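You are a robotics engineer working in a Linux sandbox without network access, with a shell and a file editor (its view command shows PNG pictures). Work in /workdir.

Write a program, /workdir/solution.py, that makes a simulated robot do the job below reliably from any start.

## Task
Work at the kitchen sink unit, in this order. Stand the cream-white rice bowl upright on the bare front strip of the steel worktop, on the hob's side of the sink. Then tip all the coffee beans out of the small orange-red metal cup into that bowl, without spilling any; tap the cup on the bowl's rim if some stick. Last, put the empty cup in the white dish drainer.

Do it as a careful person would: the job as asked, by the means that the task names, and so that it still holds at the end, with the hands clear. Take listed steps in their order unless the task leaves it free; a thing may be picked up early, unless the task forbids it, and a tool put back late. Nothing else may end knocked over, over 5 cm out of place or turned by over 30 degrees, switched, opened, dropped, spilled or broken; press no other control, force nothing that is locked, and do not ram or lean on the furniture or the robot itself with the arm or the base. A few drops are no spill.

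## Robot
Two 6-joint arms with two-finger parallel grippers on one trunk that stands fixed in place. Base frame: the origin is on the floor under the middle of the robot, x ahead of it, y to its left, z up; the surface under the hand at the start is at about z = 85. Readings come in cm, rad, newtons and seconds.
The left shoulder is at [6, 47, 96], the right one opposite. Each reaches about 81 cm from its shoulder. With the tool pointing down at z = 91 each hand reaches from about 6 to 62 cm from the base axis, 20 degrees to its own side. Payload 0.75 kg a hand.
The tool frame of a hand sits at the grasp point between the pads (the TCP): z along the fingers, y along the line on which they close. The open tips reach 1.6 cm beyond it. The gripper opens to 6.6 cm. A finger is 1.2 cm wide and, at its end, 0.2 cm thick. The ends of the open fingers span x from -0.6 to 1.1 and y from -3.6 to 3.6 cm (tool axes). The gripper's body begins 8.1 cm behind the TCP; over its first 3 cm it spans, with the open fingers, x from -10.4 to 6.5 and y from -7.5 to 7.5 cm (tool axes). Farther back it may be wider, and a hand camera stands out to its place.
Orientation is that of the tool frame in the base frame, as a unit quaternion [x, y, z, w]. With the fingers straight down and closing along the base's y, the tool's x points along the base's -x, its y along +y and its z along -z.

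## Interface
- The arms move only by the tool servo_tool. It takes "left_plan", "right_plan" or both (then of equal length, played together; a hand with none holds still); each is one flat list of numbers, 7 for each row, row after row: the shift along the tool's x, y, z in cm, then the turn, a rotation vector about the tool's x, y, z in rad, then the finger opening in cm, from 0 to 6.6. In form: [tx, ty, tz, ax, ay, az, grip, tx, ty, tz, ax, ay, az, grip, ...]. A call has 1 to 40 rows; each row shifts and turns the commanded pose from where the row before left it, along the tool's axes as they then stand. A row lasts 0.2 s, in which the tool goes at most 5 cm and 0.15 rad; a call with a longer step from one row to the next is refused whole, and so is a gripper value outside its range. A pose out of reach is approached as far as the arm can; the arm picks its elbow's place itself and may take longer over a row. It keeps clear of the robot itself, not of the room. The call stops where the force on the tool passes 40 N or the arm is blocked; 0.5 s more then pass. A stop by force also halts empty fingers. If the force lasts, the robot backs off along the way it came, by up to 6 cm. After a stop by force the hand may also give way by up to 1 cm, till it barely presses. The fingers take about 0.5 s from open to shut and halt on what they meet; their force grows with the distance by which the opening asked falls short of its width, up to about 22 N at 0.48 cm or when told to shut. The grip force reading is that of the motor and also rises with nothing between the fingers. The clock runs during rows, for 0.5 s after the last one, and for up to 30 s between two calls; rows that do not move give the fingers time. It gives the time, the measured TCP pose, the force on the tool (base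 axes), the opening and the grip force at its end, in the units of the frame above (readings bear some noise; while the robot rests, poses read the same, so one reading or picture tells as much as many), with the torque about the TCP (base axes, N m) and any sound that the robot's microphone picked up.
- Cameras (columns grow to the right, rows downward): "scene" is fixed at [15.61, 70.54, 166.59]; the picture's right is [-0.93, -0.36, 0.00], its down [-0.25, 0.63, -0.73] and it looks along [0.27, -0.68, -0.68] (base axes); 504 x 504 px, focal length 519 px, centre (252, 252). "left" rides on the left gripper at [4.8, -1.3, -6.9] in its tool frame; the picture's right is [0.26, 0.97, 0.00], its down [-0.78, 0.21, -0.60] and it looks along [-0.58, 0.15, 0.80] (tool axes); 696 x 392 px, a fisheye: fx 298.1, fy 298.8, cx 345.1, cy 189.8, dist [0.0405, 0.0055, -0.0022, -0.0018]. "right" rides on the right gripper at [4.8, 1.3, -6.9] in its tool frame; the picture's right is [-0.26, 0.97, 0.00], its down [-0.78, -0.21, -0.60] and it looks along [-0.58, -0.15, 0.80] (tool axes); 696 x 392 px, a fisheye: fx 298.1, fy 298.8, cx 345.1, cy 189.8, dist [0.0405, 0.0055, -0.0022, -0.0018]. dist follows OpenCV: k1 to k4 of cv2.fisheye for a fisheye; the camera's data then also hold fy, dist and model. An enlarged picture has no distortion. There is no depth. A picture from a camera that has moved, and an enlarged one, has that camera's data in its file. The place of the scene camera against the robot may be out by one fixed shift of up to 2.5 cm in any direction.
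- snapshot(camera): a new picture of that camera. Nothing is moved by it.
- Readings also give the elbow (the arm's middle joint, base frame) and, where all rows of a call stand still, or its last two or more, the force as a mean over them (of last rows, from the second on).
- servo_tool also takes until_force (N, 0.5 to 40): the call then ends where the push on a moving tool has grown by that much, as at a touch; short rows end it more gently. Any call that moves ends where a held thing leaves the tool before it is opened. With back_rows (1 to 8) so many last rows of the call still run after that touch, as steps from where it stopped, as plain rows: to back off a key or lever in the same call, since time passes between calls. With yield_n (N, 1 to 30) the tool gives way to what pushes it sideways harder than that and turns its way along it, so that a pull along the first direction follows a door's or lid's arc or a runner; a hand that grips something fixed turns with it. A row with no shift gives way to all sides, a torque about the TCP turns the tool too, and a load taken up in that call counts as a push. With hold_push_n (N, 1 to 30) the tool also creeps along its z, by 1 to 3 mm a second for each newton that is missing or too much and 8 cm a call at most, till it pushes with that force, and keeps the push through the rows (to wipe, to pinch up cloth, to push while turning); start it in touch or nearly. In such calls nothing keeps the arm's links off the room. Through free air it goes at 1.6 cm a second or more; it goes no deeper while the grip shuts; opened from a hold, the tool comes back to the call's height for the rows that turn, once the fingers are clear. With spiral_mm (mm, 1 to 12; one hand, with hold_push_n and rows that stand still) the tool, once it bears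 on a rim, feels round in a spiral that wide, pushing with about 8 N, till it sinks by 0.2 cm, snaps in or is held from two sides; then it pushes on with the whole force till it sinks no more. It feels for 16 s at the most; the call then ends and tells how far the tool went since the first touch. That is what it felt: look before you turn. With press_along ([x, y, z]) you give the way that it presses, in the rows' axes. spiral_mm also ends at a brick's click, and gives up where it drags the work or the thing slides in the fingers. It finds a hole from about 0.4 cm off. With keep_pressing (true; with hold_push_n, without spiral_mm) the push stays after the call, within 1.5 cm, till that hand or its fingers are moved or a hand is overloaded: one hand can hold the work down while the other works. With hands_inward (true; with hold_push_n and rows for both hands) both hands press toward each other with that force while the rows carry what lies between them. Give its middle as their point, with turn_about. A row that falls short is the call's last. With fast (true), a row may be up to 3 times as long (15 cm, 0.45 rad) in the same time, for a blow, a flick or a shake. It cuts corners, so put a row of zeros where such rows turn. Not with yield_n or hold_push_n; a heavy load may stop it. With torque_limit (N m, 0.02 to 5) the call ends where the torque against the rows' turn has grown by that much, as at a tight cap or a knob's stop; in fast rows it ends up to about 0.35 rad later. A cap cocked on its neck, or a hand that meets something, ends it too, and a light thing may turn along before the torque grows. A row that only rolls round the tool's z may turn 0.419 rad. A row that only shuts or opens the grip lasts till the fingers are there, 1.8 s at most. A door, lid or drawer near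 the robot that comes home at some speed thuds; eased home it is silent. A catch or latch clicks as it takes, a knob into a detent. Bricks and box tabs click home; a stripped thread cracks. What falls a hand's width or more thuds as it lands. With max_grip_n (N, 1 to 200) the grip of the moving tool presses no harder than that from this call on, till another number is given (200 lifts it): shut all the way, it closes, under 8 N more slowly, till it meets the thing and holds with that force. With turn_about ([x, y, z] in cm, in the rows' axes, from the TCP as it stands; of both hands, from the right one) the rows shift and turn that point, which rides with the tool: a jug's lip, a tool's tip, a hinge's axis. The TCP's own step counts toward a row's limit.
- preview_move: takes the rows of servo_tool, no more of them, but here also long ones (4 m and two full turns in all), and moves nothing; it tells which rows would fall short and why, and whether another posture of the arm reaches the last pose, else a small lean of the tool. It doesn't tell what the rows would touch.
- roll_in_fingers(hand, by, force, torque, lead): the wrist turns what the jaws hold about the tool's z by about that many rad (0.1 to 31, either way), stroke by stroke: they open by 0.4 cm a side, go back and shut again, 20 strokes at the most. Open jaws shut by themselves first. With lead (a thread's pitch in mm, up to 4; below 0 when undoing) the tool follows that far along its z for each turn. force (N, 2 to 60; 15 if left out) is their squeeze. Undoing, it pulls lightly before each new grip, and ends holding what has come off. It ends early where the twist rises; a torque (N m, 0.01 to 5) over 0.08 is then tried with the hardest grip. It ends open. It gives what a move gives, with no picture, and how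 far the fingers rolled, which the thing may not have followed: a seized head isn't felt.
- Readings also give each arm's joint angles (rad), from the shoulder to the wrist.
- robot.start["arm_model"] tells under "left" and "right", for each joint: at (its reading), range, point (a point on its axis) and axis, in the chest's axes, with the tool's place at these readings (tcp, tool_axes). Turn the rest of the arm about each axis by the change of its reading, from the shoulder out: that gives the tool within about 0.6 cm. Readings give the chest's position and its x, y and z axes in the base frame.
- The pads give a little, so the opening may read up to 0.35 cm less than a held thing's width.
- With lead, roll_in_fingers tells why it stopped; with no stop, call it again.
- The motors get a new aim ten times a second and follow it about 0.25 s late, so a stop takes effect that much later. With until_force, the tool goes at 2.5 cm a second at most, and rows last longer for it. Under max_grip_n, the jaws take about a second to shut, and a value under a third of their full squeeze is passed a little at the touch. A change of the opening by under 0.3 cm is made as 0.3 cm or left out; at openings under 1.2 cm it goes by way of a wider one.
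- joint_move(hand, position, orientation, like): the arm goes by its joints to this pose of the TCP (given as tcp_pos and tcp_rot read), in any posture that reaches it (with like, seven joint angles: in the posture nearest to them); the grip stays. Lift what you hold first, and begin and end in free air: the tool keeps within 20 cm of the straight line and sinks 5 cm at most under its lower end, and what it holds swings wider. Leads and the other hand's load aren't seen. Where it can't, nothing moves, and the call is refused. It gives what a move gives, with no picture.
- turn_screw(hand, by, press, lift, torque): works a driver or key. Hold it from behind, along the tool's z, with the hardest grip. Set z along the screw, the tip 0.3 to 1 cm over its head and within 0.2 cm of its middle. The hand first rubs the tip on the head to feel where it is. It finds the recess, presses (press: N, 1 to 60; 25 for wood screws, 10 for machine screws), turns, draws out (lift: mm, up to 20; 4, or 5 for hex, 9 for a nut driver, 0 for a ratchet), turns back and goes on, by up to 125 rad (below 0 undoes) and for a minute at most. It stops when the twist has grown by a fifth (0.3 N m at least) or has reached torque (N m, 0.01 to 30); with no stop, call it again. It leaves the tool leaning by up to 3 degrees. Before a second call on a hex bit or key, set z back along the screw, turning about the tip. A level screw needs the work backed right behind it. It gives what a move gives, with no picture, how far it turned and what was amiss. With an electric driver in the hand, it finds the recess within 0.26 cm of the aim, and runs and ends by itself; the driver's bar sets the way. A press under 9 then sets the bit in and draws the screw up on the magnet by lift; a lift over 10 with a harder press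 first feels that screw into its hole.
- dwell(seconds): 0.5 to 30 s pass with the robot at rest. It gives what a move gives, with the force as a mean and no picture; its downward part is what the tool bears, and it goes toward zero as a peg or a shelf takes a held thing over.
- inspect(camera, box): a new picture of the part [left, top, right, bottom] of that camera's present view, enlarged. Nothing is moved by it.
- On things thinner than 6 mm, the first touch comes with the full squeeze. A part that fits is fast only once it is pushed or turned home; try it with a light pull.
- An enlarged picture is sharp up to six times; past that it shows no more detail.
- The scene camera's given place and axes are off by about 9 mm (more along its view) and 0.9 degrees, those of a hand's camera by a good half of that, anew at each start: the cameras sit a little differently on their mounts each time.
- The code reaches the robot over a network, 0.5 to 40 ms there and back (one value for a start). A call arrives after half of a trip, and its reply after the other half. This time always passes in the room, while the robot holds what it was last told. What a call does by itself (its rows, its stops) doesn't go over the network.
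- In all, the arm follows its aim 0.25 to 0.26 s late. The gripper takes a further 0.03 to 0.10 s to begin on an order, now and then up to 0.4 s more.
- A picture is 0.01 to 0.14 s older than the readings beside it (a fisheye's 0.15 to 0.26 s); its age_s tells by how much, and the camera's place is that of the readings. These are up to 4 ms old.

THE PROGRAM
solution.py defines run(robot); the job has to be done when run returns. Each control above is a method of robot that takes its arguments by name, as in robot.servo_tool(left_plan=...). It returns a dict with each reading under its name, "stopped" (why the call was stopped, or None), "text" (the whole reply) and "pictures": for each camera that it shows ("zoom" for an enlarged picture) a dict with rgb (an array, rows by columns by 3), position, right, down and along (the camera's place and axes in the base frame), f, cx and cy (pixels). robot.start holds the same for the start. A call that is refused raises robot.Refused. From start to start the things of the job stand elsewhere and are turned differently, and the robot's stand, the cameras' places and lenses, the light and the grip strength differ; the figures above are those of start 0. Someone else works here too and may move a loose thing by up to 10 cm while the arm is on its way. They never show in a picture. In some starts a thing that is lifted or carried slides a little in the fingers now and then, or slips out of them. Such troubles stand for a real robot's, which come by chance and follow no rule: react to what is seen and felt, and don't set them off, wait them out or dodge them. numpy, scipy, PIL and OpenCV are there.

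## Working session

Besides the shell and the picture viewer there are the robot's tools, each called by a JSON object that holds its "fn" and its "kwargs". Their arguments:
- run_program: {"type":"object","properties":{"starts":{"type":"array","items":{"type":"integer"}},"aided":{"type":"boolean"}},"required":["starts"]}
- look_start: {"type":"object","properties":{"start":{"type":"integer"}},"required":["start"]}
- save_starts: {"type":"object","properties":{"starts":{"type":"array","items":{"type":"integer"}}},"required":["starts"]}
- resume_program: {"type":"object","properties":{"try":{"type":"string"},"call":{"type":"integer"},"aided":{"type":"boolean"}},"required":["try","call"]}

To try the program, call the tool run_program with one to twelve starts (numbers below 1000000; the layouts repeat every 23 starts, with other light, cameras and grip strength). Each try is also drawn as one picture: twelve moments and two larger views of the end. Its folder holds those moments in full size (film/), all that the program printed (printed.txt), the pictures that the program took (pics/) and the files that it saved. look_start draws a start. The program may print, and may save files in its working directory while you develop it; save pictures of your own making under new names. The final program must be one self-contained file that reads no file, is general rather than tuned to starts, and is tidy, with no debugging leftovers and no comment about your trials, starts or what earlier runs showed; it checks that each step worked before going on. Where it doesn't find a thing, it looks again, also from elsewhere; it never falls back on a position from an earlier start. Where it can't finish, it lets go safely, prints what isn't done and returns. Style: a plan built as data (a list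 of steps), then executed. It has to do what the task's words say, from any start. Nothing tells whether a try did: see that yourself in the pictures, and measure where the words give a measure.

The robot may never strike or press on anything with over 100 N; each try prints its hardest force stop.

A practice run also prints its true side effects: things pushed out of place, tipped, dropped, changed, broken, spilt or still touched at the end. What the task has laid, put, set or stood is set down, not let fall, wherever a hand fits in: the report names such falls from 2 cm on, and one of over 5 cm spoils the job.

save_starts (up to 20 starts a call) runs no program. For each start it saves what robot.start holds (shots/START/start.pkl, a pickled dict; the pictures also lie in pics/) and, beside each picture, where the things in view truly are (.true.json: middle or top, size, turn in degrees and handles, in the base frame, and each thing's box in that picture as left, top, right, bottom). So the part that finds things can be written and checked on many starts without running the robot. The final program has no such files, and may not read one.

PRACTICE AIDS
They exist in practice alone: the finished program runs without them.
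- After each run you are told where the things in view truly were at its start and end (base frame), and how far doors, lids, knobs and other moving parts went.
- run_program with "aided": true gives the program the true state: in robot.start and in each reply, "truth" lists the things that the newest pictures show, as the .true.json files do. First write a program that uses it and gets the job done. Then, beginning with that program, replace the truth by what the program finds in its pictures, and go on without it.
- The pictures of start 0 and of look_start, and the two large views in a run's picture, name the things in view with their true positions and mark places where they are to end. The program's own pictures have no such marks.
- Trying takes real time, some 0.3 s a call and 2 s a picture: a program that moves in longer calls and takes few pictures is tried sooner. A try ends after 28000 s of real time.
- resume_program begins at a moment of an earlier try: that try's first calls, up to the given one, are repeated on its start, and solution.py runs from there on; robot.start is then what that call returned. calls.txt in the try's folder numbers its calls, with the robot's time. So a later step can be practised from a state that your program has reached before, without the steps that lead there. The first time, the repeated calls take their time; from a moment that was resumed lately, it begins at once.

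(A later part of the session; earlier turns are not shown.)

```bash
cd /workdir && wc -l src/*.py && cat src/00_head.py src/10_geom.py src/15_sight.py
```

```text
   64 src/00_head.py
  144 src/10_geom.py
  295 src/15_sight.py
  228 src/20_arm.py
  231 src/30_kitchen.py
  350 src/40_job.py
 1312 total
"""Stand the rice bowl on the worktop, pour the coffee beans into it, put the cup in the drainer.

The job is the list PLAN at the end of this file. Lengths are in cm and angles in degrees unless
noted; places are in the robot's base frame. A vessel's frame lies at the middle of its mouth.
"""
import itertools
from collections import Counter
from functools import cached_property, partial
from typing import Callable, NamedTuple

import cv2
import numpy as np
from scipy import ndimage
from scipy.optimize import least_squares
from scipy.signal import fftconvolve
from scipy.spatial.transform import Rotation

# Sizes of the kitchen's things.
WORKTOP_Z = 85.0
CUP_HEIGHT, CUP_RIM_R, CUP_FOOT_R = 5.1, 2.92, 2.28
BOWL_HEIGHT, BOWL_RIM_R, BOWL_FOOT_R = 5.9, 5.75, 2.3
BOWL_WALL_LEAN = 23
DRAINER_TOP_Z, DRAINER_FLOOR_Z = 94.6, 86.1
DRAINER_OUTSIDE = (17.7, 14.55, 5.8)    # half length, half width, corner radius
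DRAINER_INSIDE = (15.6, 12.6, 4.0)
DRAINER_TAB = (1.05, 5.8)               # overhang and half width of the tab at either end
HOB_TOP_Z, HOB_RING_R = 86.6, 11.3
STRIP_FROM_HOB = (-25.0, 2.8)           # from the middle of the hob's ring to that of the strip
STRIP_LEEWAY = (3.5, 28.0)              # how far from that middle the bowl stands wholly on it

# How the things are held.
OPEN = 6.6
OPENING = {"bowl": 3.5, "cup": OPEN}    # of the fingers, as they come to a thing and leave it
PINCH_POINT = (-5.35, 0.0, -0.85)       # the TCP in the bowl's frame
CUP_GRIP_DEPTH, CUP_GRIP_LEAN = 1.8, 55
LEAST_GAP = {"bowl": 0.12, "cup": 3.0}  # with the fingers nearer than this the thing is gone
TRAVEL_Z, CARRY_Z = 99.5, 103.0         # TCP heights that clear the drainer: bare, and with a load
POUR_TILT = 130
UPRIGHT_TILT = 10                       # the most that a thing may seem to lean and count as upright

MAP_STEP = 0.25
MOVE_RANGE = 14.0                       # how far from its last place a thing is first sought
ZOOM_MARGIN = 1.8                       # width of an enlarged picture of the cup, in widths of the cup
UP = np.array([0.0, 0.0, 1.0])

# Pixels of a hand camera that the fingers leave free: when empty, and to either side of the cup.
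FREE_PIXELS = ((348, 95),)
PIXELS_BESIDE_CUP = ((155, 72), (541, 72))

# Ways to show the cup to the other hand, one after the other (slope, aside; see Kitchen.showing).
SHOWINGS = ((45, 61), (35, 67), (55, 64))

# Poses of the right hand for a look round (x, y, z, yaw, lean, roll); the left one mirrors them.
ROUND = ((30, -22, 112, 0, 0, 0), (33, -4, 109, 30, 12, 0), (31, -13, 106, 0, 35, -60),
         (32, -28, 109, 10, 40, -110), (46, -18, 111, 20, 30, -110), (46, -25, 107, 40, 45, -110),
         (35, -26, 108, 100, 30, 50), (25, -22, 109, 80, 40, 100), (31, -13, 106, 40, 45, 100),
         (48, -6, 105, 45, 20, 0), (33, -8, 104, 50, -8, 0))
PARKED = (24, -44, 116, 0, 0, 0)


class Trouble(Exception):
    """A step did not work out; the message says what was seen or felt."""


# ---------------------------------------------------------------- geometry

class Pose(NamedTuple):
    """Place and axes (the columns of a matrix) of a frame."""
    p: np.ndarray
    R: np.ndarray

    def shifted(self, by):
        return Pose(self.p + by, self.R)

    def lifted(self, by):
        return self.shifted(by * UP)

    def at_least(self, z):
        return self.lifted(max(0.0, z - self.p[2]))

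    def backed(self, distance):
        return self.shifted(-distance * self.R[:, 2])

    def then(self, local):
        return Pose(self.to_world(local.p), self.R @ local.R)

    def inverse(self):
        return Pose(-self.p @ self.R, self.R.T)

    def to_world(self, points):
        return self.p + np.asarray(points) @ self.R.T

    def to_local(self, points):
        return (np.asarray(points) - self.p) @ self.R


def sin(angle):
    return np.sin(np.radians(angle))


def cos(angle):
    return np.cos(np.radians(angle))


def norm(v):
    return np.linalg.norm(v, axis=-1)


def unit(v):
    return v / np.maximum(np.linalg.norm(v, axis=-1, keepdims=True), 1e-9)


def flat(v):
    return np.array([v[0], v[1], 0.0])


def at_height(v, z):
    return np.array([v[0], v[1], z])


def bearing(v):
    return np.degrees(np.arctan2(v[1], v[0]))


def angle_between(a, b):
    return np.degrees(np.arccos(np.clip(unit(a) @ unit(b), -1, 1)))


def rot_z(a):
    return np.array([[cos(a), -sin(a), 0], [sin(a), cos(a), 0], [0, 0, 1]])


def rot_y(a):
    return np.array([[cos(a), 0, sin(a)], [0, 1, 0], [-sin(a), 0, cos(a)]])


def turn(rotation_vector):
    return cv2.Rodrigues(np.asarray(rotation_vector, float))[0]


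def turn_between(a, b):
    """The smallest rotation that takes direction a to direction b."""
    return turn(unit(np.cross(a, b)) * np.radians(angle_between(a, b)))


def tool_axes(yaw, lean, roll=0.0):
    """Fingers down, then swung forward by lean toward the bearing yaw, then rolled."""
    return rot_z(yaw) @ rot_y(180 - lean) @ rot_z(roll)


def line(start, end, step, swing):
    """Poses from start (left out) to end, at most step cm and swing rad apart."""
    spin = Rotation.from_matrix(start.R.T @ end.R).as_rotvec()
    n = max(1, int(np.ceil(max(norm(end.p - start.p) / step, norm(spin) / swing))))
    return [Pose(start.p + (end.p - start.p) * k / n, start.R @ turn(spin * k / n))
            for k in range(1, n + 1)]


def best_of(options):
    """Of (merit, choice) pairs the choice with the highest merit; None if there are none."""
    return max(options, key=lambda option: option[0], default=(0, None))[1]


def block(*spans):
    """A grid of points that fills a box."""
    axes = [np.linspace(a, b, int((b - a) / 1.5) + 2) for a, b in spans]
    return np.stack(np.meshgrid(*axes), -1).reshape(-1, 3)


def ring(radius, z=0.0, count=72):
    a = np.linspace(0, 360, count, endpoint=False)
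    return np.c_[radius * cos(a), radius * sin(a), np.full(count, z)]


def rounded_box(shape, count=160):
    """Points spread evenly round a rounded rectangle about the origin."""
    corners = ring(shape[2], count=40) @ rot_z(4.5).T
    corners += np.sign(corners) * (shape[0] - shape[2], shape[1] - shape[2], 0)
    corners = np.vstack([corners, corners[0]])
    run = np.r_[0, np.cumsum(norm(np.diff(corners, axis=0)))]
    return np.stack([np.interp(np.linspace(0, run[-1], count, endpoint=False), run, c) for c in corners.T], 1)


def rounded_box_distance(points, shape):
    """Signed level distance of points from a rounded rectangle about the origin."""
    q = np.abs(points[:, :2]) - np.array(shape[:2]) + shape[2]
    return norm(np.maximum(q, 0)) + np.minimum(q.max(1), 0) - shape[2]


def clearance(beside, above):
    """The least distance of points from a solid, given how far each is beside and above it."""
    gap = np.hypot(np.maximum(beside, 0), np.maximum(above, 0))
    return np.where(gap > 0, gap, np.maximum(beside, above)).min()


def tilt(pose):
    return angle_between(pose.R[:, 2], UP)


def lowest(pose, points):
    return pose.to_world(points)[:, 2].min()


FINGERTIPS = block((-0.6, 0.6), (-2.7, 2.7), (1.6, 1.6))
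SHELLS = {
    "bowl": np.vstack([ring(BOWL_RIM_R, 0, 24), ring(4.2, -3.7, 24), ring(BOWL_FOOT_R, -BOWL_HEIGHT, 24)]),
    "cup": np.vstack([ring(CUP_RIM_R, 0, 24), ring(CUP_FOOT_R, -CUP_HEIGHT, 24)]),
}


# ---------------------------------------------------------------- sight
KA,KB=2,1.2

class View:
    """A picture, with the pose of its camera (axes: right, down, along)."""

    def __init__(self, picture):
        self.rgb = picture["rgb"]
        axes = np.c_[picture["right"], picture["down"], picture["along"]]
        self.pose = Pose(np.array(picture["position"], float), Rotation.from_matrix(axes).as_matrix())
        self.focal = np.array([picture["f"], picture.get("fy", picture["f"])])
        self.centre = np.array([picture["cx"], picture["cy"]])
        self.angles = np.linspace(0, 1.5, 600)
        if picture.get("model") == "fisheye":
            self.radii = self.angles * np.polyval([*picture["dist"][::-1], 1], self.angles ** 2)
        else:
            self.radii = np.tan(self.angles)

    def pixels(self, points):
        q = self.pose.to_local(points)
        radius = np.interp(np.arctan2(norm(q[..., :2]), q[..., 2]), self.angles, self.radii)
        return self.centre + self.focal * unit(q[..., :2]) * radius[..., None]

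    def rays(self, pixels):
        """Directions of pixels in the camera's own axes."""
        q = (pixels - self.centre) / self.focal
        angle = np.interp(norm(q), self.radii, self.angles)
        return np.c_[unit(q) * np.sin(angle)[:, None], np.cos(angle)]

    @cached_property
    def colour(self):
        """The picture, smoothed and freed of its colour cast."""
        rgb = cv2.GaussianBlur(self.rgb.astype(np.float32), (0, 0), 0.8)
        mean = rgb.mean(2)
        neutral = (mean > 90) & (rgb.max(2) < 250) & (np.ptp(rgb, axis=2) < 0.3 * mean)
        return rgb / np.median(rgb[neutral] / mean[neutral, None], axis=0) if neutral.any() else rgb

    @cached_property
    def grey(self):
        return self.colour.mean(2)

    @cached_property
    def red(self):
        return self.colour[..., 0] - self.colour[..., 1]

    @cached_property
    def gradients(self):
        return {"grey": np.dstack(np.gradient(self.grey)[::-1]), "red": np.dstack(np.gradient(self.red)[::-1])}

    @cached_property
    def copper(self):
        """1 within the hull of each copper-coloured patch, else 0."""
        mask = (self.red > 0.23 * (self.colour[..., :2].sum(2) + 16)).astype(np.uint8)
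        mask = cv2.morphologyEx(mask, cv2.MORPH_CLOSE, np.ones((7, 7)))
        for patch in cv2.findContours(mask, cv2.RETR_EXTERNAL, cv2.CHAIN_APPROX_SIMPLE)[0]:
            cv2.fillConvexPoly(mask, cv2.convexHull(patch), 1)
        return mask.astype(np.float32)


def sample(layer, pixels):
    """A layer's values at a grid of pixels; NaN outside the picture."""
    return cv2.remap(layer, pixels.astype(np.float32), None, cv2.INTER_LINEAR, borderValue=np.nan)


def feature_matches(views):
    """Spots seen in two views: the two views' numbers and the two rays, leaving out the fingers."""
    room = (np.sort([view.grey for view in views], axis=0)[-2] > 90).astype(np.uint8)
    room = cv2.erode(room, np.ones((9, 9)))
    sift, features, matches = cv2.SIFT_create(contrastThreshold=0.015), [], []
    for view in views:
        lit = 255 * (cv2.cvtColor(view.rgb, cv2.COLOR_RGB2GRAY) / 255) ** 0.7
        spots, looks = sift.detectAndCompute(lit.astype(np.uint8), room)
        if len(spots) < 10:
            raise Trouble("a hand camera shows next to nothing")
        features.append((view.rays(np.array([s.pt for s in spots]) - 0.25), unit(np.sqrt(looks))))
    for (i, (rays_i, looks_i)), (j, (rays_j, looks_j)) in itertools.combinations(enumerate(features), 2):
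        unlike = 1 - looks_i @ looks_j.T
        best, (first, second) = unlike.argmin(1), np.partition(unlike, 1, axis=1)[:, :2].T
        sure = (first < 0.64 * second) & (unlike.argmin(0)[best] == np.arange(len(best)))
        matches.append(np.c_[np.tile([i, j], (sure.sum(), 1)), rays_i[sure], rays_j[best[sure]]])
    matches = np.unique(np.vstack(matches), axis=0)
    return *matches[:, :2].T.astype(int), matches[:, 2:5], matches[:, 5:]


def ground_grid(z):
    """Points of a level plane over the whole work area, MAP_STEP apart."""
    x, y = np.meshgrid(np.arange(10, 90, MAP_STEP), np.arange(-70, 50, MAP_STEP))
    return np.stack([x, y, np.full_like(x, z)], -1)


def peak(score, grid, near):
    """The highest score and its grid point; within MOVE_RANGE of the pose near, if one is given."""
    if near:
        score = np.where(norm(grid[..., :2] - near.p[:2]) < MOVE_RANGE, score, -np.inf)
    return score.max(), grid.reshape(-1, 3)[score.argmax()]


def search_loops(views, near, loops, heights, yaws=(0,)):
    """The level pose at which closed rows of points best follow the pictures' edges."""
    half = int(norm(np.vstack(loops)).max() / MAP_STEP) + 2
    options = []
    for z in heights:
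        grid = ground_grid(z)
        edges = np.zeros(grid.shape[:2], complex)
        for view in views:
            dy, dx = np.nan_to_num(np.gradient(sample(view.grey, view.pixels(grid))))
            edges += (dx + 1j * dy) ** 2 / (dx * dx + dy * dy + 16)
        for yaw in yaws:
            template = np.zeros((2 * half + 1,) * 2, complex)
            for loop in (loop @ rot_z(yaw).T for loop in loops):
                along = unit(np.roll(loop, -1, 0) - np.roll(loop, 1, 0))
                columns, rows = np.round(half - loop[:, :2] / MAP_STEP).astype(int).T
                np.add.at(template, (rows, columns), (along[:, 1] + 1j * along[:, 0]) ** 2)
            score = ndimage.gaussian_filter(fftconvolve(edges, template, "same").real, 0.7)
            merit, place = peak(score, grid, near)
            options.append((merit, Pose(place, rot_z(yaw))))
    return best_of(options)


def search_cup(views, near):
    """The upright pose at which the pictures' copper patches overlap the most."""
    grid = ground_grid(WORKTOP_Z + 3)
    votes = sum(np.nan_to_num(sample(view.copper, view.pixels(grid))) for view in views)
    place = peak(ndimage.gaussian_filter(votes, 2 / MAP_STEP), grid, near)[1]
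    return Pose(at_height(place, WORKTOP_Z + CUP_HEIGHT), np.eye(3))


def fit_outline(views, outline, guess, spread, layer="grey"):
    """Shift and turn a thing till its outline lies on the pictures' edges.

    outline(eye) gives points and their neighbours along the outline, in the thing's own frame.
    spread is how far the guess may be out: cm along, then degrees about, its three axes.
    Gives the pose and, for each view, the share of the outline that is borne out.
    """
    def posed(x):
        return Pose(guess.to_world(x[:3] * spread[:3]), guess.R @ turn(np.radians(x[3:] * spread[3:])))

    def misses(x):
        pose = posed(x)
        return [((view.pixels(pose.to_world(points)) - seen) * across).sum(1)
                for view, points, seen, across in edges]

    def cost(x):
        miss = np.concatenate(misses(x)) / (reach * 3)
        return np.r_[miss / np.sqrt(1 + miss ** 2), x]

    x, spread = np.zeros(6), np.array(spread, float)
    for reach in [r for r in (2.0, 1.4, 1.0, 0.6, 0.35, 0.25) if r <= max(1.0, spread[0])]:
        edges, counts = [], []
        for view in views:
            pose = posed(x)
            points, neighbours = outline(pose.to_local(view.pose.p))
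            at = view.pixels(pose.to_world(points))
            across = unit(view.pixels(pose.to_world(neighbours)) - at)[:, ::-1] * (-1, 1)
            across *= np.sign(((at - at.mean(0)) * across).sum(1, keepdims=True))
            width = max(3, int(reach * view.focal[0] / norm(pose.p - view.pose.p)))
            steps = np.arange(-width, width + 0.1, 0.5)
            rise = sample(view.gradients[layer], at[:, None] + steps[:, None] * across[:, None])
            outward, along = ((rise * way[:, None]).sum(2) for way in (across, across[:, ::-1] * (-1, 1)))
            slope = np.nan_to_num((np.abs(outward) if layer == "grey" else -outward) - KA * np.abs(along))
            strength = np.sqrt(np.maximum(slope, 0)) * (1 - 0.5 * (steps / width) ** 2)
            pick = strength.argmax(1)
            clear = (slope[np.arange(len(at)), pick] > KB) & (np.abs(steps[pick]) < width)
            edges.append((view, points[clear], (at + steps[pick, None] * across)[clear], across[clear]))
            counts.append(len(points))
        x = least_squares(cost, x, max_nfev=12).x
    pose = posed(x)
    return pose, np.array([(np.abs(miss) < max(1.0, 0.1 * view.focal[0] / norm(pose.p - view.pose.p))).sum() / count
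                           for view, miss, count in zip(views, misses(x), counts)])


def loops_outline(loops):
    """The outline of a thing that shows the same closed loops from every side."""
    points, neighbours = np.vstack(loops), np.vstack([np.roll(loop, -1, 0) for loop in loops])
    return lambda eye: (points, neighbours)


def cup_outline(eye):
    """The cup's silhouette as seen from eye. The cup's frame is at the middle of its mouth."""
    rim, foot = ring(CUP_RIM_R), ring(CUP_FOOT_R, -CUP_HEIGHT)
    facing = ((eye - rim) * ring(1, (CUP_FOOT_R - CUP_RIM_R) / CUP_HEIGHT)).sum(1) > 0
    pairs = [(loop[shows], np.roll(loop, -1, 0)[shows])
             for loop, shows in ((rim, facing != (eye[2] > 0)), (foot, facing != (eye[2] < -CUP_HEIGHT)))]
    for k in np.flatnonzero(facing != np.roll(facing, 1)):
        side = np.linspace(rim[k], foot[k], 20)
        pairs.append((side[1:-1], side[2:]))
    return tuple(map(np.vstack, zip(*pairs)))


def drainer_loops():
    outside = rounded_box(DRAINER_OUTSIDE)
    outside[:, 0] += np.sign(outside[:, 0]) * DRAINER_TAB[0] * (np.abs(outside[:, 1]) < DRAINER_TAB[1])
    return [outside, rounded_box(DRAINER_INSIDE)]


class Looks(NamedTuple):
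    """How a thing is told in pictures."""
    outline: Callable
    search: Callable
    spread: tuple
    layer: str
    least_support: float
    toppled: Pose = None    # how it lies on its side, about the point of the floor under its middle

    def fit(self, views, guesses, spread):
        """The support and the pose of the best fit from these guesses; (0, None) if none is borne out."""
        fits = [fit_outline(views, self.outline, guess, spread, self.layer) for guess in guesses]
        return max(((np.sort(support)[-3:].mean(), pose) for pose, support in fits
                    if support.max() >= self.least_support), key=lambda fit: fit[0], default=(0, None))

    def find(self, views, near=None):
        """The thing's pose anywhere in the views, or about the pose near; None if it isn't seen."""
        guess = self.search(views, near)
        support, pose = self.fit(views, [guess, near] if near else [guess], self.spread)
        if self.toppled and support < 0.8:
            guesses = [Pose(flat(guess.p), rot_z(yaw)).then(self.toppled) for yaw in range(0, 360, 30)]
            lying_support, lying = self.fit(views, guesses, (2, 2, 1, 12, 12, 0))
            if lying_support > max(support + 0.1, self.least_support):
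                return lying
        return pose


def looks_of_loops(loops, heights, yaws, spread, least_support, toppled=None):
    search = partial(search_loops, loops=loops, heights=heights, yaws=yaws)
    return Looks(loops_outline(loops), search, spread, "grey", least_support, toppled)


LOOKS = {
    "hob": looks_of_loops([ring(HOB_RING_R, count=160)], [HOB_TOP_Z], [0], (1, 1, 1, 2, 2, 0), 0.55),
    "drainer": looks_of_loops(drainer_loops(), [DRAINER_TOP_Z], range(-90, 90, 3), (1, 1, 1, 1, 1, 3), 0.4),
    "bowl": looks_of_loops([ring(BOWL_RIM_R, count=120)], np.add((WORKTOP_Z, DRAINER_FLOOR_Z), BOWL_HEIGHT), [0],
                           (1, 1, 0.7, 2, 2, 0), 0.62, Pose((WORKTOP_Z + BOWL_HEIGHT + 0.4) * UP, rot_y(45))),
    "cup": Looks(cup_outline, search_cup, (2, 2, 0.5, 4, 4, 0), "red", 0.55,
                 Pose(np.array([CUP_HEIGHT / 2, 0, WORKTOP_Z + CUP_RIM_R + 0.4]), rot_y(83))),
}


def bowl_in_fingers(view, tool, held):
    """The pose of the pinched bowl, which may have slid down the fingers and swung; None if unclear."""
    rim, options = held.to_world(ring(BOWL_RIM_R, count=160)), []
    shows = rim[:, 0] > -1.5
    outline = rim[shows], np.roll(rim, -1, 0)[shows]
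    for slide, swing in itertools.product((0, 0.8, 1.6, 2.4), (0, 15)):
        guess = tool.then(Pose(slide * UP, turn([np.radians(swing) * np.sign(held.p[1]), 0, 0])))
        pose, [support] = fit_outline([view], lambda eye: outline, guess, (0.3, 0.15, 0.4, 3, 4, 0))
        if support > 0.45:
            options.append((support - slide / 30 - swing / 300, pose.then(held)))
    return best_of(options)


def cup_in_fingers(view, tool, held):
    """The pose of the gripped cup, which may have slid and swung between the pads; None if unclear."""
    return LOOKS["cup"].fit([view], [tool.then(held)], (2, 0.4, 2, 4, 10, 0))[1]


def share_unmoved(before, now, points):
    """The share of the edges within the points' outline that two views of a fixed camera have alike."""
    within = np.zeros(before.grey.shape, np.uint8)
    cv2.fillConvexPoly(within, cv2.convexHull(before.pixels(points).astype(np.int32)), 1)
    old, new = (np.stack(np.gradient(view.grey), -1) for view in (before, now))
    edges = (within > 0) & (norm(old) > 6)
    return (norm(new - old) < 0.4 * norm(old))[edges].sum() / max(edges.sum(), 200)


def cup_box(view, expected):
    """The box [left, top, right, bottom] round the copper patch that lies where the cup is expected."""
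    count, _, stats, middles = cv2.connectedComponentsWithStats(view.copper.astype(np.uint8))
    pixel, size = view.pixels(expected), view.focal[0] * CUP_RIM_R / norm(expected - view.pose.p)
    middle = best_of((stats[k, cv2.CC_STAT_AREA], middles[k]) for k in range(1, count)
                     if norm(middles[k] - pixel) < 3 * size and stats[k, cv2.CC_STAT_AREA] > size ** 2)
    if middle is None:
        raise Trouble("the other hand does not see the cup")
    half = ZOOM_MARGIN * size
    middle = np.clip(middle, half, np.array(view.rgb.shape[1::-1]) - half - 1)
    return [int(v) for v in (*(middle - half), *(middle + half))]


def beans_in_mouth(zoom):
    """Whether an enlarged picture of the cup's mouth shows dark, dull patches on the copper inside it."""
    cm = len(zoom.rgb) / (2 * ZOOM_MARGIN * CUP_RIM_R)
    depth = ndimage.distance_transform_edt(zoom.copper) - 0.35 * cm
    inside = depth > 0
    if np.pi * depth.max() ** 2 < max(0.78 * inside.sum(), 10 * cm ** 2):
        raise Trouble("the other hand does not see the whole of the cup's mouth")
    red, bright = (cv2.GaussianBlur(layer, (0, 0), 0.05 * cm) for layer in (zoom.red, zoom.colour[..., 0]))
    dull = (red < 0.2 * ndimage.maximum_filter(red, int(0.6 * cm))) & (red < 0.55 * bright) & (bright < 130)
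    return (dull & inside).sum() > 0.05 * cm ** 2


def beans_in_bowl(view, bowl):
    """Whether a picture from above shows a dark heap on the bowl's floor."""
    floor = bowl.to_world([ring(radius, 1.2 - BOWL_HEIGHT) for radius in np.linspace(0.3, 2.5, 8)])
    return (sample(view.grey, view.pixels(floor)) < 50).mean() > 0.15
```

```bash
cd /workdir && cat src/20_arm.py src/30_kitchen.py
```

```text
# ---------------------------------------------------------------- arms

class Arm:
    """One arm: its kinematics, its readings and its moves.

    The motors' readings are out by an offset at each joint. Only reading and command are in the
    motors' terms; all other poses are true ones, as far as calibrate has found the offsets.
    """

    def __init__(self, robot, side):
        self.robot, self.side = robot, side
        self.sign = 1 if side == "left" else -1
        model = robot.start["arm_model"][side]
        shoulder, elbow, wrist = (np.array(model["point"][k]) for k in (1, 3, 5))
        self.shoulder = shoulder + robot.start["chest position"]
        self.upper, self.fore = norm(elbow - shoulder), norm(wrist - elbow)
        self.hand = norm(model["tcp"] - wrist)
        self.offsets = np.zeros(6)
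        self.read(robot.start)
        self.lens = View(robot.start["pictures"][side])
        self.told_mount = self.mount = self.reading.inverse().then(self.lens.pose)
        self.command = self.goal = self.reading
        self.grip, self.load = OPEN, None

    def read(self, reply):
        rotation = Rotation.from_quat(reply[self.side + "_tcp_rot"]).as_matrix()
        self.reading = Pose(np.array(reply[self.side + "_tcp_pos"]), rotation)
        self.gap = reply[self.side + "_finger_gap"]

    @property
    def pose(self):
        return self.chain(self.joints(self.reading) + self.offsets)

    @property
    def aim(self):
        return self.chain(self.joints(self.command) + self.offsets)

    def joints(self, pose):
        """Bearing, slopes of upper arm and forearm (from upright) and the three wrist angles."""
        w = pose.backed(self.hand).p - self.shoulder
        d, a, b = norm(w), self.upper, self.fore
        slope = np.arctan2(norm(w[:2]), w[2])
        upper = slope - np.arccos(np.clip((a * a + d * d - b * b) / (2 * a * d), -1, 1))
        fore = slope + np.arccos(np.clip((b * b + d * d - a * a) / (2 * b * d), -1, 1))
        m = (rot_z(bearing(w)) @ rot_y(np.degrees(fore))).T @ pose.R
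        wrist = np.arctan2(m[1, 2], m[0, 2]), np.arccos(np.clip(m[2, 2], -1, 1)), np.arctan2(m[2, 1], -m[2, 0])
        return np.r_[bearing(w), np.degrees([upper, fore, *wrist])]

    def chain(self, q):
        """The tool's pose at these joint angles."""
        upper, fore = rot_z(q[0]) @ rot_y(q[1]), rot_z(q[0]) @ rot_y(q[2])
        axes = fore @ rot_z(q[3]) @ rot_y(q[4]) @ rot_z(q[5])
        return Pose(self.shoulder + self.upper * upper[:, 2] + self.fore * fore[:, 2] + self.hand * axes[:, 2], axes)

    def motor_pose(self, pose):
        """What to command for a true pose, drawn in where it lies beyond the arm's reach."""
        pose = self.chain(self.joints(pose) - self.offsets)
        w = pose.backed(self.hand).p - self.shoulder
        return pose.shifted(-unit(w) * max(0.0, norm(w) - (self.upper + self.fore - 0.3)))

    def slack(self, *poses):
        """Room left to the arm's nearest limit over these poses; 6 degrees count as 1 cm."""
        room = []
        for pose in poses:
            w = pose.backed(self.hand).p - self.shoulder
            q = self.joints(pose) - self.offsets
            angles = min(100 - abs(q[0]), 79 - q[1], 160 - abs(q[3]), q[4] - 12, 122 - q[4], 168 - abs(q[5]))
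            room.append(min(self.upper + self.fore - 0.6 - norm(w), (norm(w[:2]) - 14) / 2, angles / 6))
        return min(room)

    def body(self, gap):
        """Points that stand for the hand, in the tool frame."""
        fingers = [[x * (0.6 + 2 * t), y * (gap / 2 + 0.2 + 2.2 * t), 1.6 - 9.6 * t]
                   for t in np.linspace(0, 1, 9) for x in (-1, 0, 1) for y in (-1, 1)]
        lens = -1.3 * self.sign
        return np.vstack([fingers,
                          block((-2.4, 2.4), (-7.5, 7.5), (-11, -8.1)),
                          block((-10.4, -5), (-2.3, 2.3), (-13.5, -9.5)),
                          block((4.2, 6.5), (lens - 1, lens + 1), (-9, -6.7)),
                          block((-3, 3), (-3, 3), (-23, -11))])

    def mirrored(self, x, y, z, yaw, lean, roll):
        """This arm's counterpart of a pose of the right hand."""
        return Pose(np.array([x, -self.sign * y, z], float), tool_axes(-self.sign * yaw, lean, -self.sign * roll))

    def sight(self, pixel):
        """The direction, in the tool frame, that a pixel of the hand's camera looks along."""
        return self.mount.R @ self.lens.rays(np.array([pixel], float))[0]

    def look(self):
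        """Come to rest and take a picture."""
        self.send([], rest=2)
        view = View(self.robot.snapshot(camera=self.side)["pictures"][self.side])
        view.joints = self.joints(view.pose.then(self.told_mount.inverse()))
        return self.place_camera(view)

    def place_camera(self, view):
        """Put a view of this hand's camera where it truly was taken."""
        view.pose = self.chain(view.joints + self.offsets).then(self.mount)
        return view

    def look_round(self):
        views = []
        for stop in ROUND:
            self.travel(self.mirrored(*stop))
            views.append(self.look())
        return views

    def calibrate(self, views):
        """Find the joints' offsets and the camera's true mount, so that the views agree."""
        def apply(x):
            self.offsets = np.r_[0, x[:5] * (1, 1, 3, 3, 3)]
            self.mount = Pose(self.told_mount.p + 0.5 * x[5:8], turn(0.007 * x[8:]) @ self.told_mount.R)
            places, axes = map(np.array, zip(*(self.place_camera(view).pose for view in views)))
            a, b = (axes[i] @ rays_i[..., None])[..., 0], (axes[j] @ rays_j[..., None])[..., 0]
            plane_a, plane_b = np.cross(places[j] - places[i], a), np.cross(places[j] - places[i], b)
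            return np.degrees((plane_a * b).sum(1) / np.hypot(norm(plane_a), norm(plane_b)))

        def cost(x):
            miss = apply(x) / tolerance
            return np.r_[miss / np.sqrt(1 + miss ** 2 / 2), 2 * x]

        i, j, rays_i, rays_j = feature_matches(views)
        x = np.zeros(11)
        for tolerance in (2, 1, 0.5, 0.25, 0.12):
            x = least_squares(cost, x, max_nfev=20).x
        agreeing = (np.abs(apply(x)) < 0.2).sum()
        self.goal = self.aim
        if agreeing < 120:
            raise Trouble(f"the {self.side} hand's pictures do not agree with one another")

    def send(self, poses, rest=0):
        """Command one pose a row, then rest rows."""
        rows = [self.command]
        for pose in poses:
            rows += line(rows[-1], self.motor_pose(pose), 4.9, 0.148)
        rows += [rows[-1]] * rest
        for first in range(0, len(rows) - 1, 40):
            part = rows[first:first + 41]
            plan = [float(value) for a, b in itertools.pairwise(part)
                    for value in (*a.to_local(b.p), *Rotation.from_matrix(a.R.T @ b.R).as_rotvec(), self.grip)]
            try:
                reply = self.robot.servo_tool(**{self.side + "_plan": plan})
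            except self.robot.Refused as refusal:
                self.goal = self.aim
                raise Trouble(f"a move of the {self.side} arm was refused: {refusal}") from refusal
            self.read(reply)
            self.command = part[-1]
            stopped = reply["stopped"] or ("out of reach" if "out of reach" in reply["text"] else None)
            if stopped:
                self.command, self.goal = self.reading, self.pose
            if self.load and self.gap < LEAST_GAP[self.load]:
                raise Trouble(f"the {self.load} is not between the fingers")
            if stopped:
                raise Trouble(f"the {self.side} arm was stopped: {stopped}")

    def move(self, *goals, step=2.0, swing=0.1, rest=0):
        """Go through the goals in straight lines."""
        poses = [self.aim]
        for goal in goals:
            poses += line(poses[-1], goal, step, swing)
        self.goal = goals[-1]
        self.send(poses[1:], rest)

    def travel(self, goal):
        """Rise above the things on the worktop, swing across by way of the joints, and come down."""
        start, end = (pose.at_least(CARRY_Z if self.load else TRAVEL_Z) for pose in (self.aim, goal))
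        if start.p[2] > self.pose.p[2] + 3:
            self.move(start, step=1.5, rest=3)
        first, last = self.joints(start), self.joints(end)
        count = int(np.abs(last - first).max() / 12) + 2
        way = [self.chain(first + t * (last - first)).at_least(start.p[2] + t * (end.p[2] - start.p[2]))
               for t in np.linspace(0, 1, count)]
        self.move(*way, goal, step=3.0 if self.load else 4.0, swing=0.14)

    def park(self):
        if not self.parked():
            self.travel(self.mirrored(*PARKED))

    def parked(self):
        return norm(self.pose.p - self.mirrored(*PARKED).p) < 5

    def lead(self, gain):
        """How far the aim should lead the goal, given what the soft joints now fall short of it."""
        lead = self.aim.p - self.goal.p + gain * (self.goal.p - self.pose.p)
        return unit(lead) * min(norm(lead), 2.2)

    def settle(self, within=0.15):
        """Nudge the aim till the tool is at the goal."""
        for _ in range(4):
            if norm(self.goal.p - self.pose.p) < within:
                break
            self.send(line(self.aim, self.goal.shifted(self.lead(0.9)), 1.0, 0.1), rest=1)

    def track(self, goals, rows=4, step=1.0, swing=0.06):
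        """Follow a path closely: a few rows a call, with a correction after each call."""
        path = [self.goal]
        for goal in goals:
            path += line(path[-1], goal, step, swing)
        for first in range(1, len(path), rows):
            part = path[first:first + rows]
            old, new = self.aim.p - self.goal.p, self.lead(0.7)
            self.goal = part[-1]
            self.send([pose.shifted(old + (new - old) * (k + 1) / len(part)) for k, pose in enumerate(part)])

        self.grip = opening
        self.send([], rest=4)

    def lower_to_touch(self, pose):
        """Sink to the pose, and a little past it, till the tool no longer follows; then take the push off.

        Gives how far above the pose the tool came to rest.
        """
        stalled, near = 0, pose.lifted(1.6)
        for goal in line(self.goal, near, 1.0, 0.06) + line(near, pose.lifted(-3), 0.3, 1):
            height, lead = self.pose.p[2], flat(self.lead(0.6 * (not stalled)))
            self.goal = goal
            self.send(line(self.aim, goal.shifted(lead), 0.5, 0.06), rest=1)
            behind = self.pose.p[2] - self.aim.p[2]
            stalled = stalled + 1 if height - self.pose.p[2] < 0.12 and behind > 0.5 else 0
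            if stalled == 2 or behind > 1.5 or self.pose.p[2] < pose.p[2] - 1:
                break
        self.send([self.aim.lifted(max(0.0, behind - 0.4))], rest=1)
        self.goal = self.aim
        return self.pose.p[2] - pose.p[2]


# ---------------------------------------------------------------- planning

def cup_grip(lean=CUP_GRIP_LEAN):
    """The tool's pose in the cup's frame."""
    return Pose(-CUP_GRIP_DEPTH * UP, tool_axes(0, lean))


def bowl_grip(roll, lean=BOWL_WALL_LEAN):
    """The tool's pose in the bowl's frame."""
    return Pose(np.array(PINCH_POINT), tool_axes(0, lean, roll))


SQUARE_GRIP = cup_grip().inverse()


def spun(pose, yaw):
    """The pose turned about its own z."""
    return Pose(pose.p, pose.R @ rot_z(yaw))


def holding(held, place, axes):
    """The tool pose with these axes at which the middle of the held vessel's mouth is at place."""
    return Pose(place - axes @ held.p, axes)


def levelled(held, pose):
    """The tool pose, turned just so far that the held vessel is upright."""
    return Pose(pose.p, turn_between(pose.then(held).R[:, 2], UP) @ pose.R)


def grip_lean(held):
    """The lean of the tool at which the cup, held at this pose in the tool frame, is upright."""
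    return angle_between(held.R[:, 2], -UP)


def above(pose):
    """Where the hand comes from to set a thing down at this pose, and goes after letting go."""
    return pose.backed(3).lifted(8.5)


def plan_viewpoint(arm, target, distance, direction=-UP, yaws=range(-120, 121, 15), leans=range(-20, 51, 5)):
    """A pose from which a free part of the hand's picture shows the target, about along direction."""
    options = []
    for pixel in PIXELS_BESIDE_CUP if arm.load else FREE_PIXELS:
        sight = arm.sight(pixel)
        for axes in itertools.starmap(tool_axes, itertools.product(yaws, leans)):
            along = axes @ sight
            pose = Pose(target - distance * along - axes @ arm.mount.p, axes)
            farther = max(0.0, TRAVEL_Z + 1.5 * bool(arm.load) - pose.p[2]) / max(-along[2], 0.1)
            pose = pose.shifted(-farther * along)
            slack = arm.slack(pose)
            if slack > 0 and farther < 12:
                awkward = angle_between(along, direction) / 25 + abs(arm.joints(pose)[5]) / 200 + farther / 8
                options.append((min(slack, 2) - awkward, pose))
    return best_of(options)


def pour_pose(bowl, held, axes):
    """The tool pose with these axes at which the cup's lip hangs just over the bowl's middle."""
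    tool = Pose(np.zeros(3), axes)
    cup = tool.then(held)
    mouth, angle = cup.R[:, 2], tilt(cup)
    lip = cup.p + CUP_RIM_R * unit(mouth[2] * mouth - UP) * min(1, angle / 50)
    place = bowl.p - lip + unit(flat(mouth)) * np.interp(angle, [0, 60, 100], [0, 0.5, -0.8])
    hang = min(lowest(cup, SHELLS["cup"]), lowest(tool, FINGERTIPS))
    return Pose(at_height(place, bowl.p[2] + np.interp(angle, [0, 60, 90], [1.5, 1.1, 0.9]) - hang), axes)


def pour_path(bowl, held, yaw, way):
    """25 poses that turn the cup over: a half roll with the fingers going down, then a swing up."""
    upright = grip_lean(held)
    rolls = np.r_[np.linspace(0, 180, 13), np.full(12, 180)]
    sinking = np.interp(rolls[:13], [0, 45, 90, 135, 180], [1, 0.58, 0.36, 0.27, 0.22]) * upright
    leans = np.r_[sinking, np.linspace(sinking[-1], min(POUR_TILT - upright, 78), 13)[1:]]
    return [pour_pose(bowl, held, tool_axes(yaw, lean, way * roll)) for lean, roll in zip(leans, rolls)]


def tap_pose(bowl, held, axes):
    """The tool pose with these axes at which the overturned cup's side lies on the bowl's rim."""
    cup = Pose(np.zeros(3), axes).then(held)
    mouth = cup.R[:, 2]
    side = cup.p - 2.2 * mouth + np.interp(2.2, [0, CUP_HEIGHT], [CUP_RIM_R, CUP_FOOT_R]) * unit(mouth[2] * mouth - UP)
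    return Pose(bowl.p - BOWL_RIM_R * unit(flat(mouth)) - side, axes)


class Kitchen:
    """Where the things were last seen, and the poses in which an arm can work on them.

    A plan that the arm cannot reach, or that has no room, comes out as None.
    """

    def __init__(self):
        self.at = {}

    @property
    def strip(self):
        """The middle of the worktop's front strip."""
        return at_height(self.at["hob"].p[:2] + STRIP_FROM_HOB, WORKTOP_Z)

    def on_strip(self, bowl):
        off = np.abs(bowl.p - self.strip - BOWL_HEIGHT * UP)
        return all(off < (*STRIP_LEEWAY, 1.5)) and tilt(bowl) < UPRIGHT_TILT

    def in_drainer(self, place):
        return rounded_box_distance(self.at["drainer"].to_local([place]), DRAINER_INSIDE)[0] < -1

    def floor_under(self, place):
        return DRAINER_FLOOR_Z if self.in_drainer(place) else WORKTOP_Z

    def room(self, points, poses, *vessels, under_rim=0.0):
        """How far points that ride through the poses keep off the drainer and the named vessels.

        Low points may go by under_rim beneath the drainer's overhanging rim.
        """
        points = np.vstack([pose.to_world(points) for pose in poses])
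        q = self.at["drainer"].to_local(points)
        inside = -rounded_box_distance(q, DRAINER_INSIDE) + 0.2 * np.clip(q[:, 2], -9, 0)
        outside = rounded_box_distance(q, np.add(DRAINER_OUTSIDE, (DRAINER_TAB[0], 0, 0)))
        outside += under_rim * (q[:, 2] < -3)
        gaps = [clearance(np.maximum(inside, outside), q[:, 2] - 0.2)]
        for name in vessels:
            q = points - self.at[name].p
            gaps.append(clearance(norm(q[:, :2]) - (BOWL_RIM_R if name == "bowl" else CUP_RIM_R), q[:, 2]))
        return min(gaps)

    def way_out(self, name):
        """The level shift that draws a vessel on the worktop out from under the drainer's rim."""
        thing = self.at[name]
        lack = 0 if self.in_drainer(thing.p) else max(0.0, 1.5 - self.room(SHELLS[name], [thing]))
        return lack * unit(flat(thing.p - self.at["drainer"].p))

    def pinch(self, arm):
        """The pose in which the fingers straddle the bowl's rim, and the bowl's pose in the tool then."""
        hand, bowl, options = arm.body(OPENING["bowl"]), self.at["bowl"], []
        for yaw, lean, roll in itertools.product(range(-180, 180, 10), (19, 23, 27, 35, 45), (-90, 90)):
            pose = spun(bowl, yaw).then(bowl_grip(roll, lean))
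            slack = arm.slack(pose, pose.backed(8))
            if slack > 0 and lowest(pose, hand) > self.floor_under(bowl.p) + 2 and pose.R[2, 2] < -0.6:
                if (room := self.room(hand, [pose, pose.backed(4)], "cup")) > 0.4:
                    awkward = abs(lean - BOWL_WALL_LEAN) / 15 + abs(arm.joints(pose)[5]) / 300 + 0.3 * (roll * arm.sign < 0)
                    options.append((0.7 * min(slack, 2) + min(room, 2) - awkward, (pose, bowl_grip(roll).inverse())))
        return best_of(options)

    def setting(self, arm, spot, pinch, held):
        """The pose that stands the bowl on the spot, if it is carried there from the pinch."""
        hand, start, options = arm.body(OPENING["bowl"]), levelled(held, pinch.backed(5).at_least(CARRY_Z)), []
        for swing in range(-90, 91, 10):
            pose = holding(held, spot.p, rot_z(swing) @ start.R)
            slack = arm.slack(pose, *line(start, above(pose).at_least(CARRY_Z), 8, 0.3)[1:])
            if slack > 0 and (room := self.room(hand, [pose], "cup")) > 1:
                options.append((min(slack, 4) + min(room, 3) - abs(swing) / 60, pose))
        return best_of(options)

    def bowl_move(self, arm, pourers):
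        """Pinch, held pose and setting pose that bring the bowl to where one of the pourers can fill it."""
        pinch, spots = self.pinch(arm), []
        for dx, dy in itertools.product((0, -1.5), range(-24, 25, 2)):
            spot = Pose(self.strip + (dx, dy, BOWL_HEIGHT), np.eye(3))
            apart, room = norm(flat(spot.p - self.at["cup"].p)), self.room(ring(BOWL_RIM_R), [spot])
            if pinch and apart > 12 and room > 0.8:
                spots.append((0.5 * min(apart, 20) + 0.4 * min(room, 4) - abs(dy) / 10 - abs(dx) / 3, spot))
        for least_slack in (1.5, 0):
            for _, spot in sorted(spots, key=lambda option: -option[0]):
                if any(self.pour(pourer, spot, SQUARE_GRIP, least_slack) for pourer in pourers):
                    if setting := self.setting(arm, spot, *pinch):
                        return *pinch, setting
        return None

    def cup_grasp(self, arm):
        """The pose in which the fingers lie on either side of the cup, and the cup's pose in the tool then."""
        hand, cup, options = arm.body(OPEN), self.at["cup"], []
        for yaw, lean in itertools.product(range(-180, 180, 5), (CUP_GRIP_LEAN, CUP_GRIP_LEAN - 10)):
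            pose = spun(cup, yaw).then(cup_grip(lean))
            slack = arm.slack(pose, pose.backed(8), pose.at_least(TRAVEL_Z), pose.backed(8).at_least(TRAVEL_Z))
            if slack > 0 and lowest(pose, hand) > self.floor_under(cup.p) + 0.3:
                if (room := self.room(hand, [pose, pose.backed(4), pose.backed(8)], "bowl", under_rim=2.5)) > 0.6:
                    awkward = abs(bearing(pose.R[:, 2])) / 60 + (CUP_GRIP_LEAN - lean) / 5 + 4 * abs(pose.R[2, 1])
                    options.append((min(slack, 3) + min(room, 3) - awkward, (pose, cup_grip(lean).inverse())))
        return best_of(options)

    def pour(self, arm, bowl, held, least_slack=0):
        """The bearing of the hand and the way of its roll for a pour into this bowl."""
        hand, options = np.vstack([arm.body(OPEN), held.to_world(SHELLS["cup"])]), []
        if norm(bowl.p - arm.shoulder) > arm.upper + arm.fore + arm.hand / 2:
            return None
        for yaw, way in itertools.product(range(-90, 91, 10), (-1, 1)):
            path = pour_path(bowl, held, yaw, way)[::2]
            slack = arm.slack(*path)
            if slack > least_slack and (room := self.room(hand, path)) > 0.8:
                options.append((min(slack, 4) + min(room, 3) - abs(yaw) / 40, (yaw, way)))
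        return best_of(options)

    def tap(self, arm, bowl, held, path):
        """The pose that lays the cup on the rim, tipped as nearly as may be as at the end of the pour."""
        taps = (tap_pose(bowl, held, pose.R) for pose in path[:-7:-1])
        return next((tap for tap in taps if arm.slack(tap) > 0 and self.room(arm.body(arm.gap), [tap], "bowl") > 0.6), None)

    def showing(self, arm, viewer, held, slope, aside):
        """Poses in which one hand tips the cup's mouth toward the camera of the other.

        The line of sight rises by slope, and keeps at least the angle aside off the holding hand.
        """
        place = np.array([self.strip[0] - 1, 9 * arm.sign, CARRY_Z])
        facing = np.array([0, -arm.sign * cos(slope), sin(slope)])
        opening = rot_y(max(0.0, aside - grip_lean(held))) @ held.R[:, 2]
        shown, seeing = [], []
        for yaw in range(-150, 151, 10):
            axes = tool_axes(yaw, grip_lean(held))
            pose = holding(held, place, turn_between(axes @ opening, facing) @ axes)
            if abs(yaw) <= 90 and lowest(pose, arm.body(OPEN)) > DRAINER_TOP_Z + 1.5:
                shown.append((min(arm.slack(pose), 3) - abs(yaw) / 100, pose))
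            sight = viewer.sight(FREE_PIXELS[0])
            axes = turn_between(tool_axes(yaw, 0) @ sight, -facing) @ tool_axes(yaw, 0)
            pose = Pose(place + 30 * facing - axes @ viewer.mount.p, axes)
            seeing.append((viewer.slack(pose), pose))
        return best_of(shown), best_of(seeing)

    def stowage(self, arm, held):
        """The pose that stands the cup on the drainer's floor with the hand clear of its walls."""
        hand, options = np.vstack([arm.body(OPEN), held.to_world(SHELLS["cup"])]), []
        for yaw, nod in itertools.product(range(-90, 91, 10), (0, 7)):
            axes = tool_axes(yaw, grip_lean(held) - nod)
            for u, w in itertools.product(np.arange(-7.5, 7.6, 1.5), np.arange(-4.5, 4.6, 1.5)):
                mouth = at_height(self.at["drainer"].to_world([u, w, 0]), DRAINER_FLOOR_Z + CUP_HEIGHT)
                pose = holding(held, mouth, axes)
                slack = arm.slack(pose, above(pose))
                if slack > 0 and (room := self.room(hand, [pose, *line(pose, above(pose), 4, 1)[:2]])) > 0.5:
                    options.append((0.6 * min(slack, 2) + min(room, 3) - nod / 20 - abs(yaw) / 200, pose))
        return best_of(options)
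```

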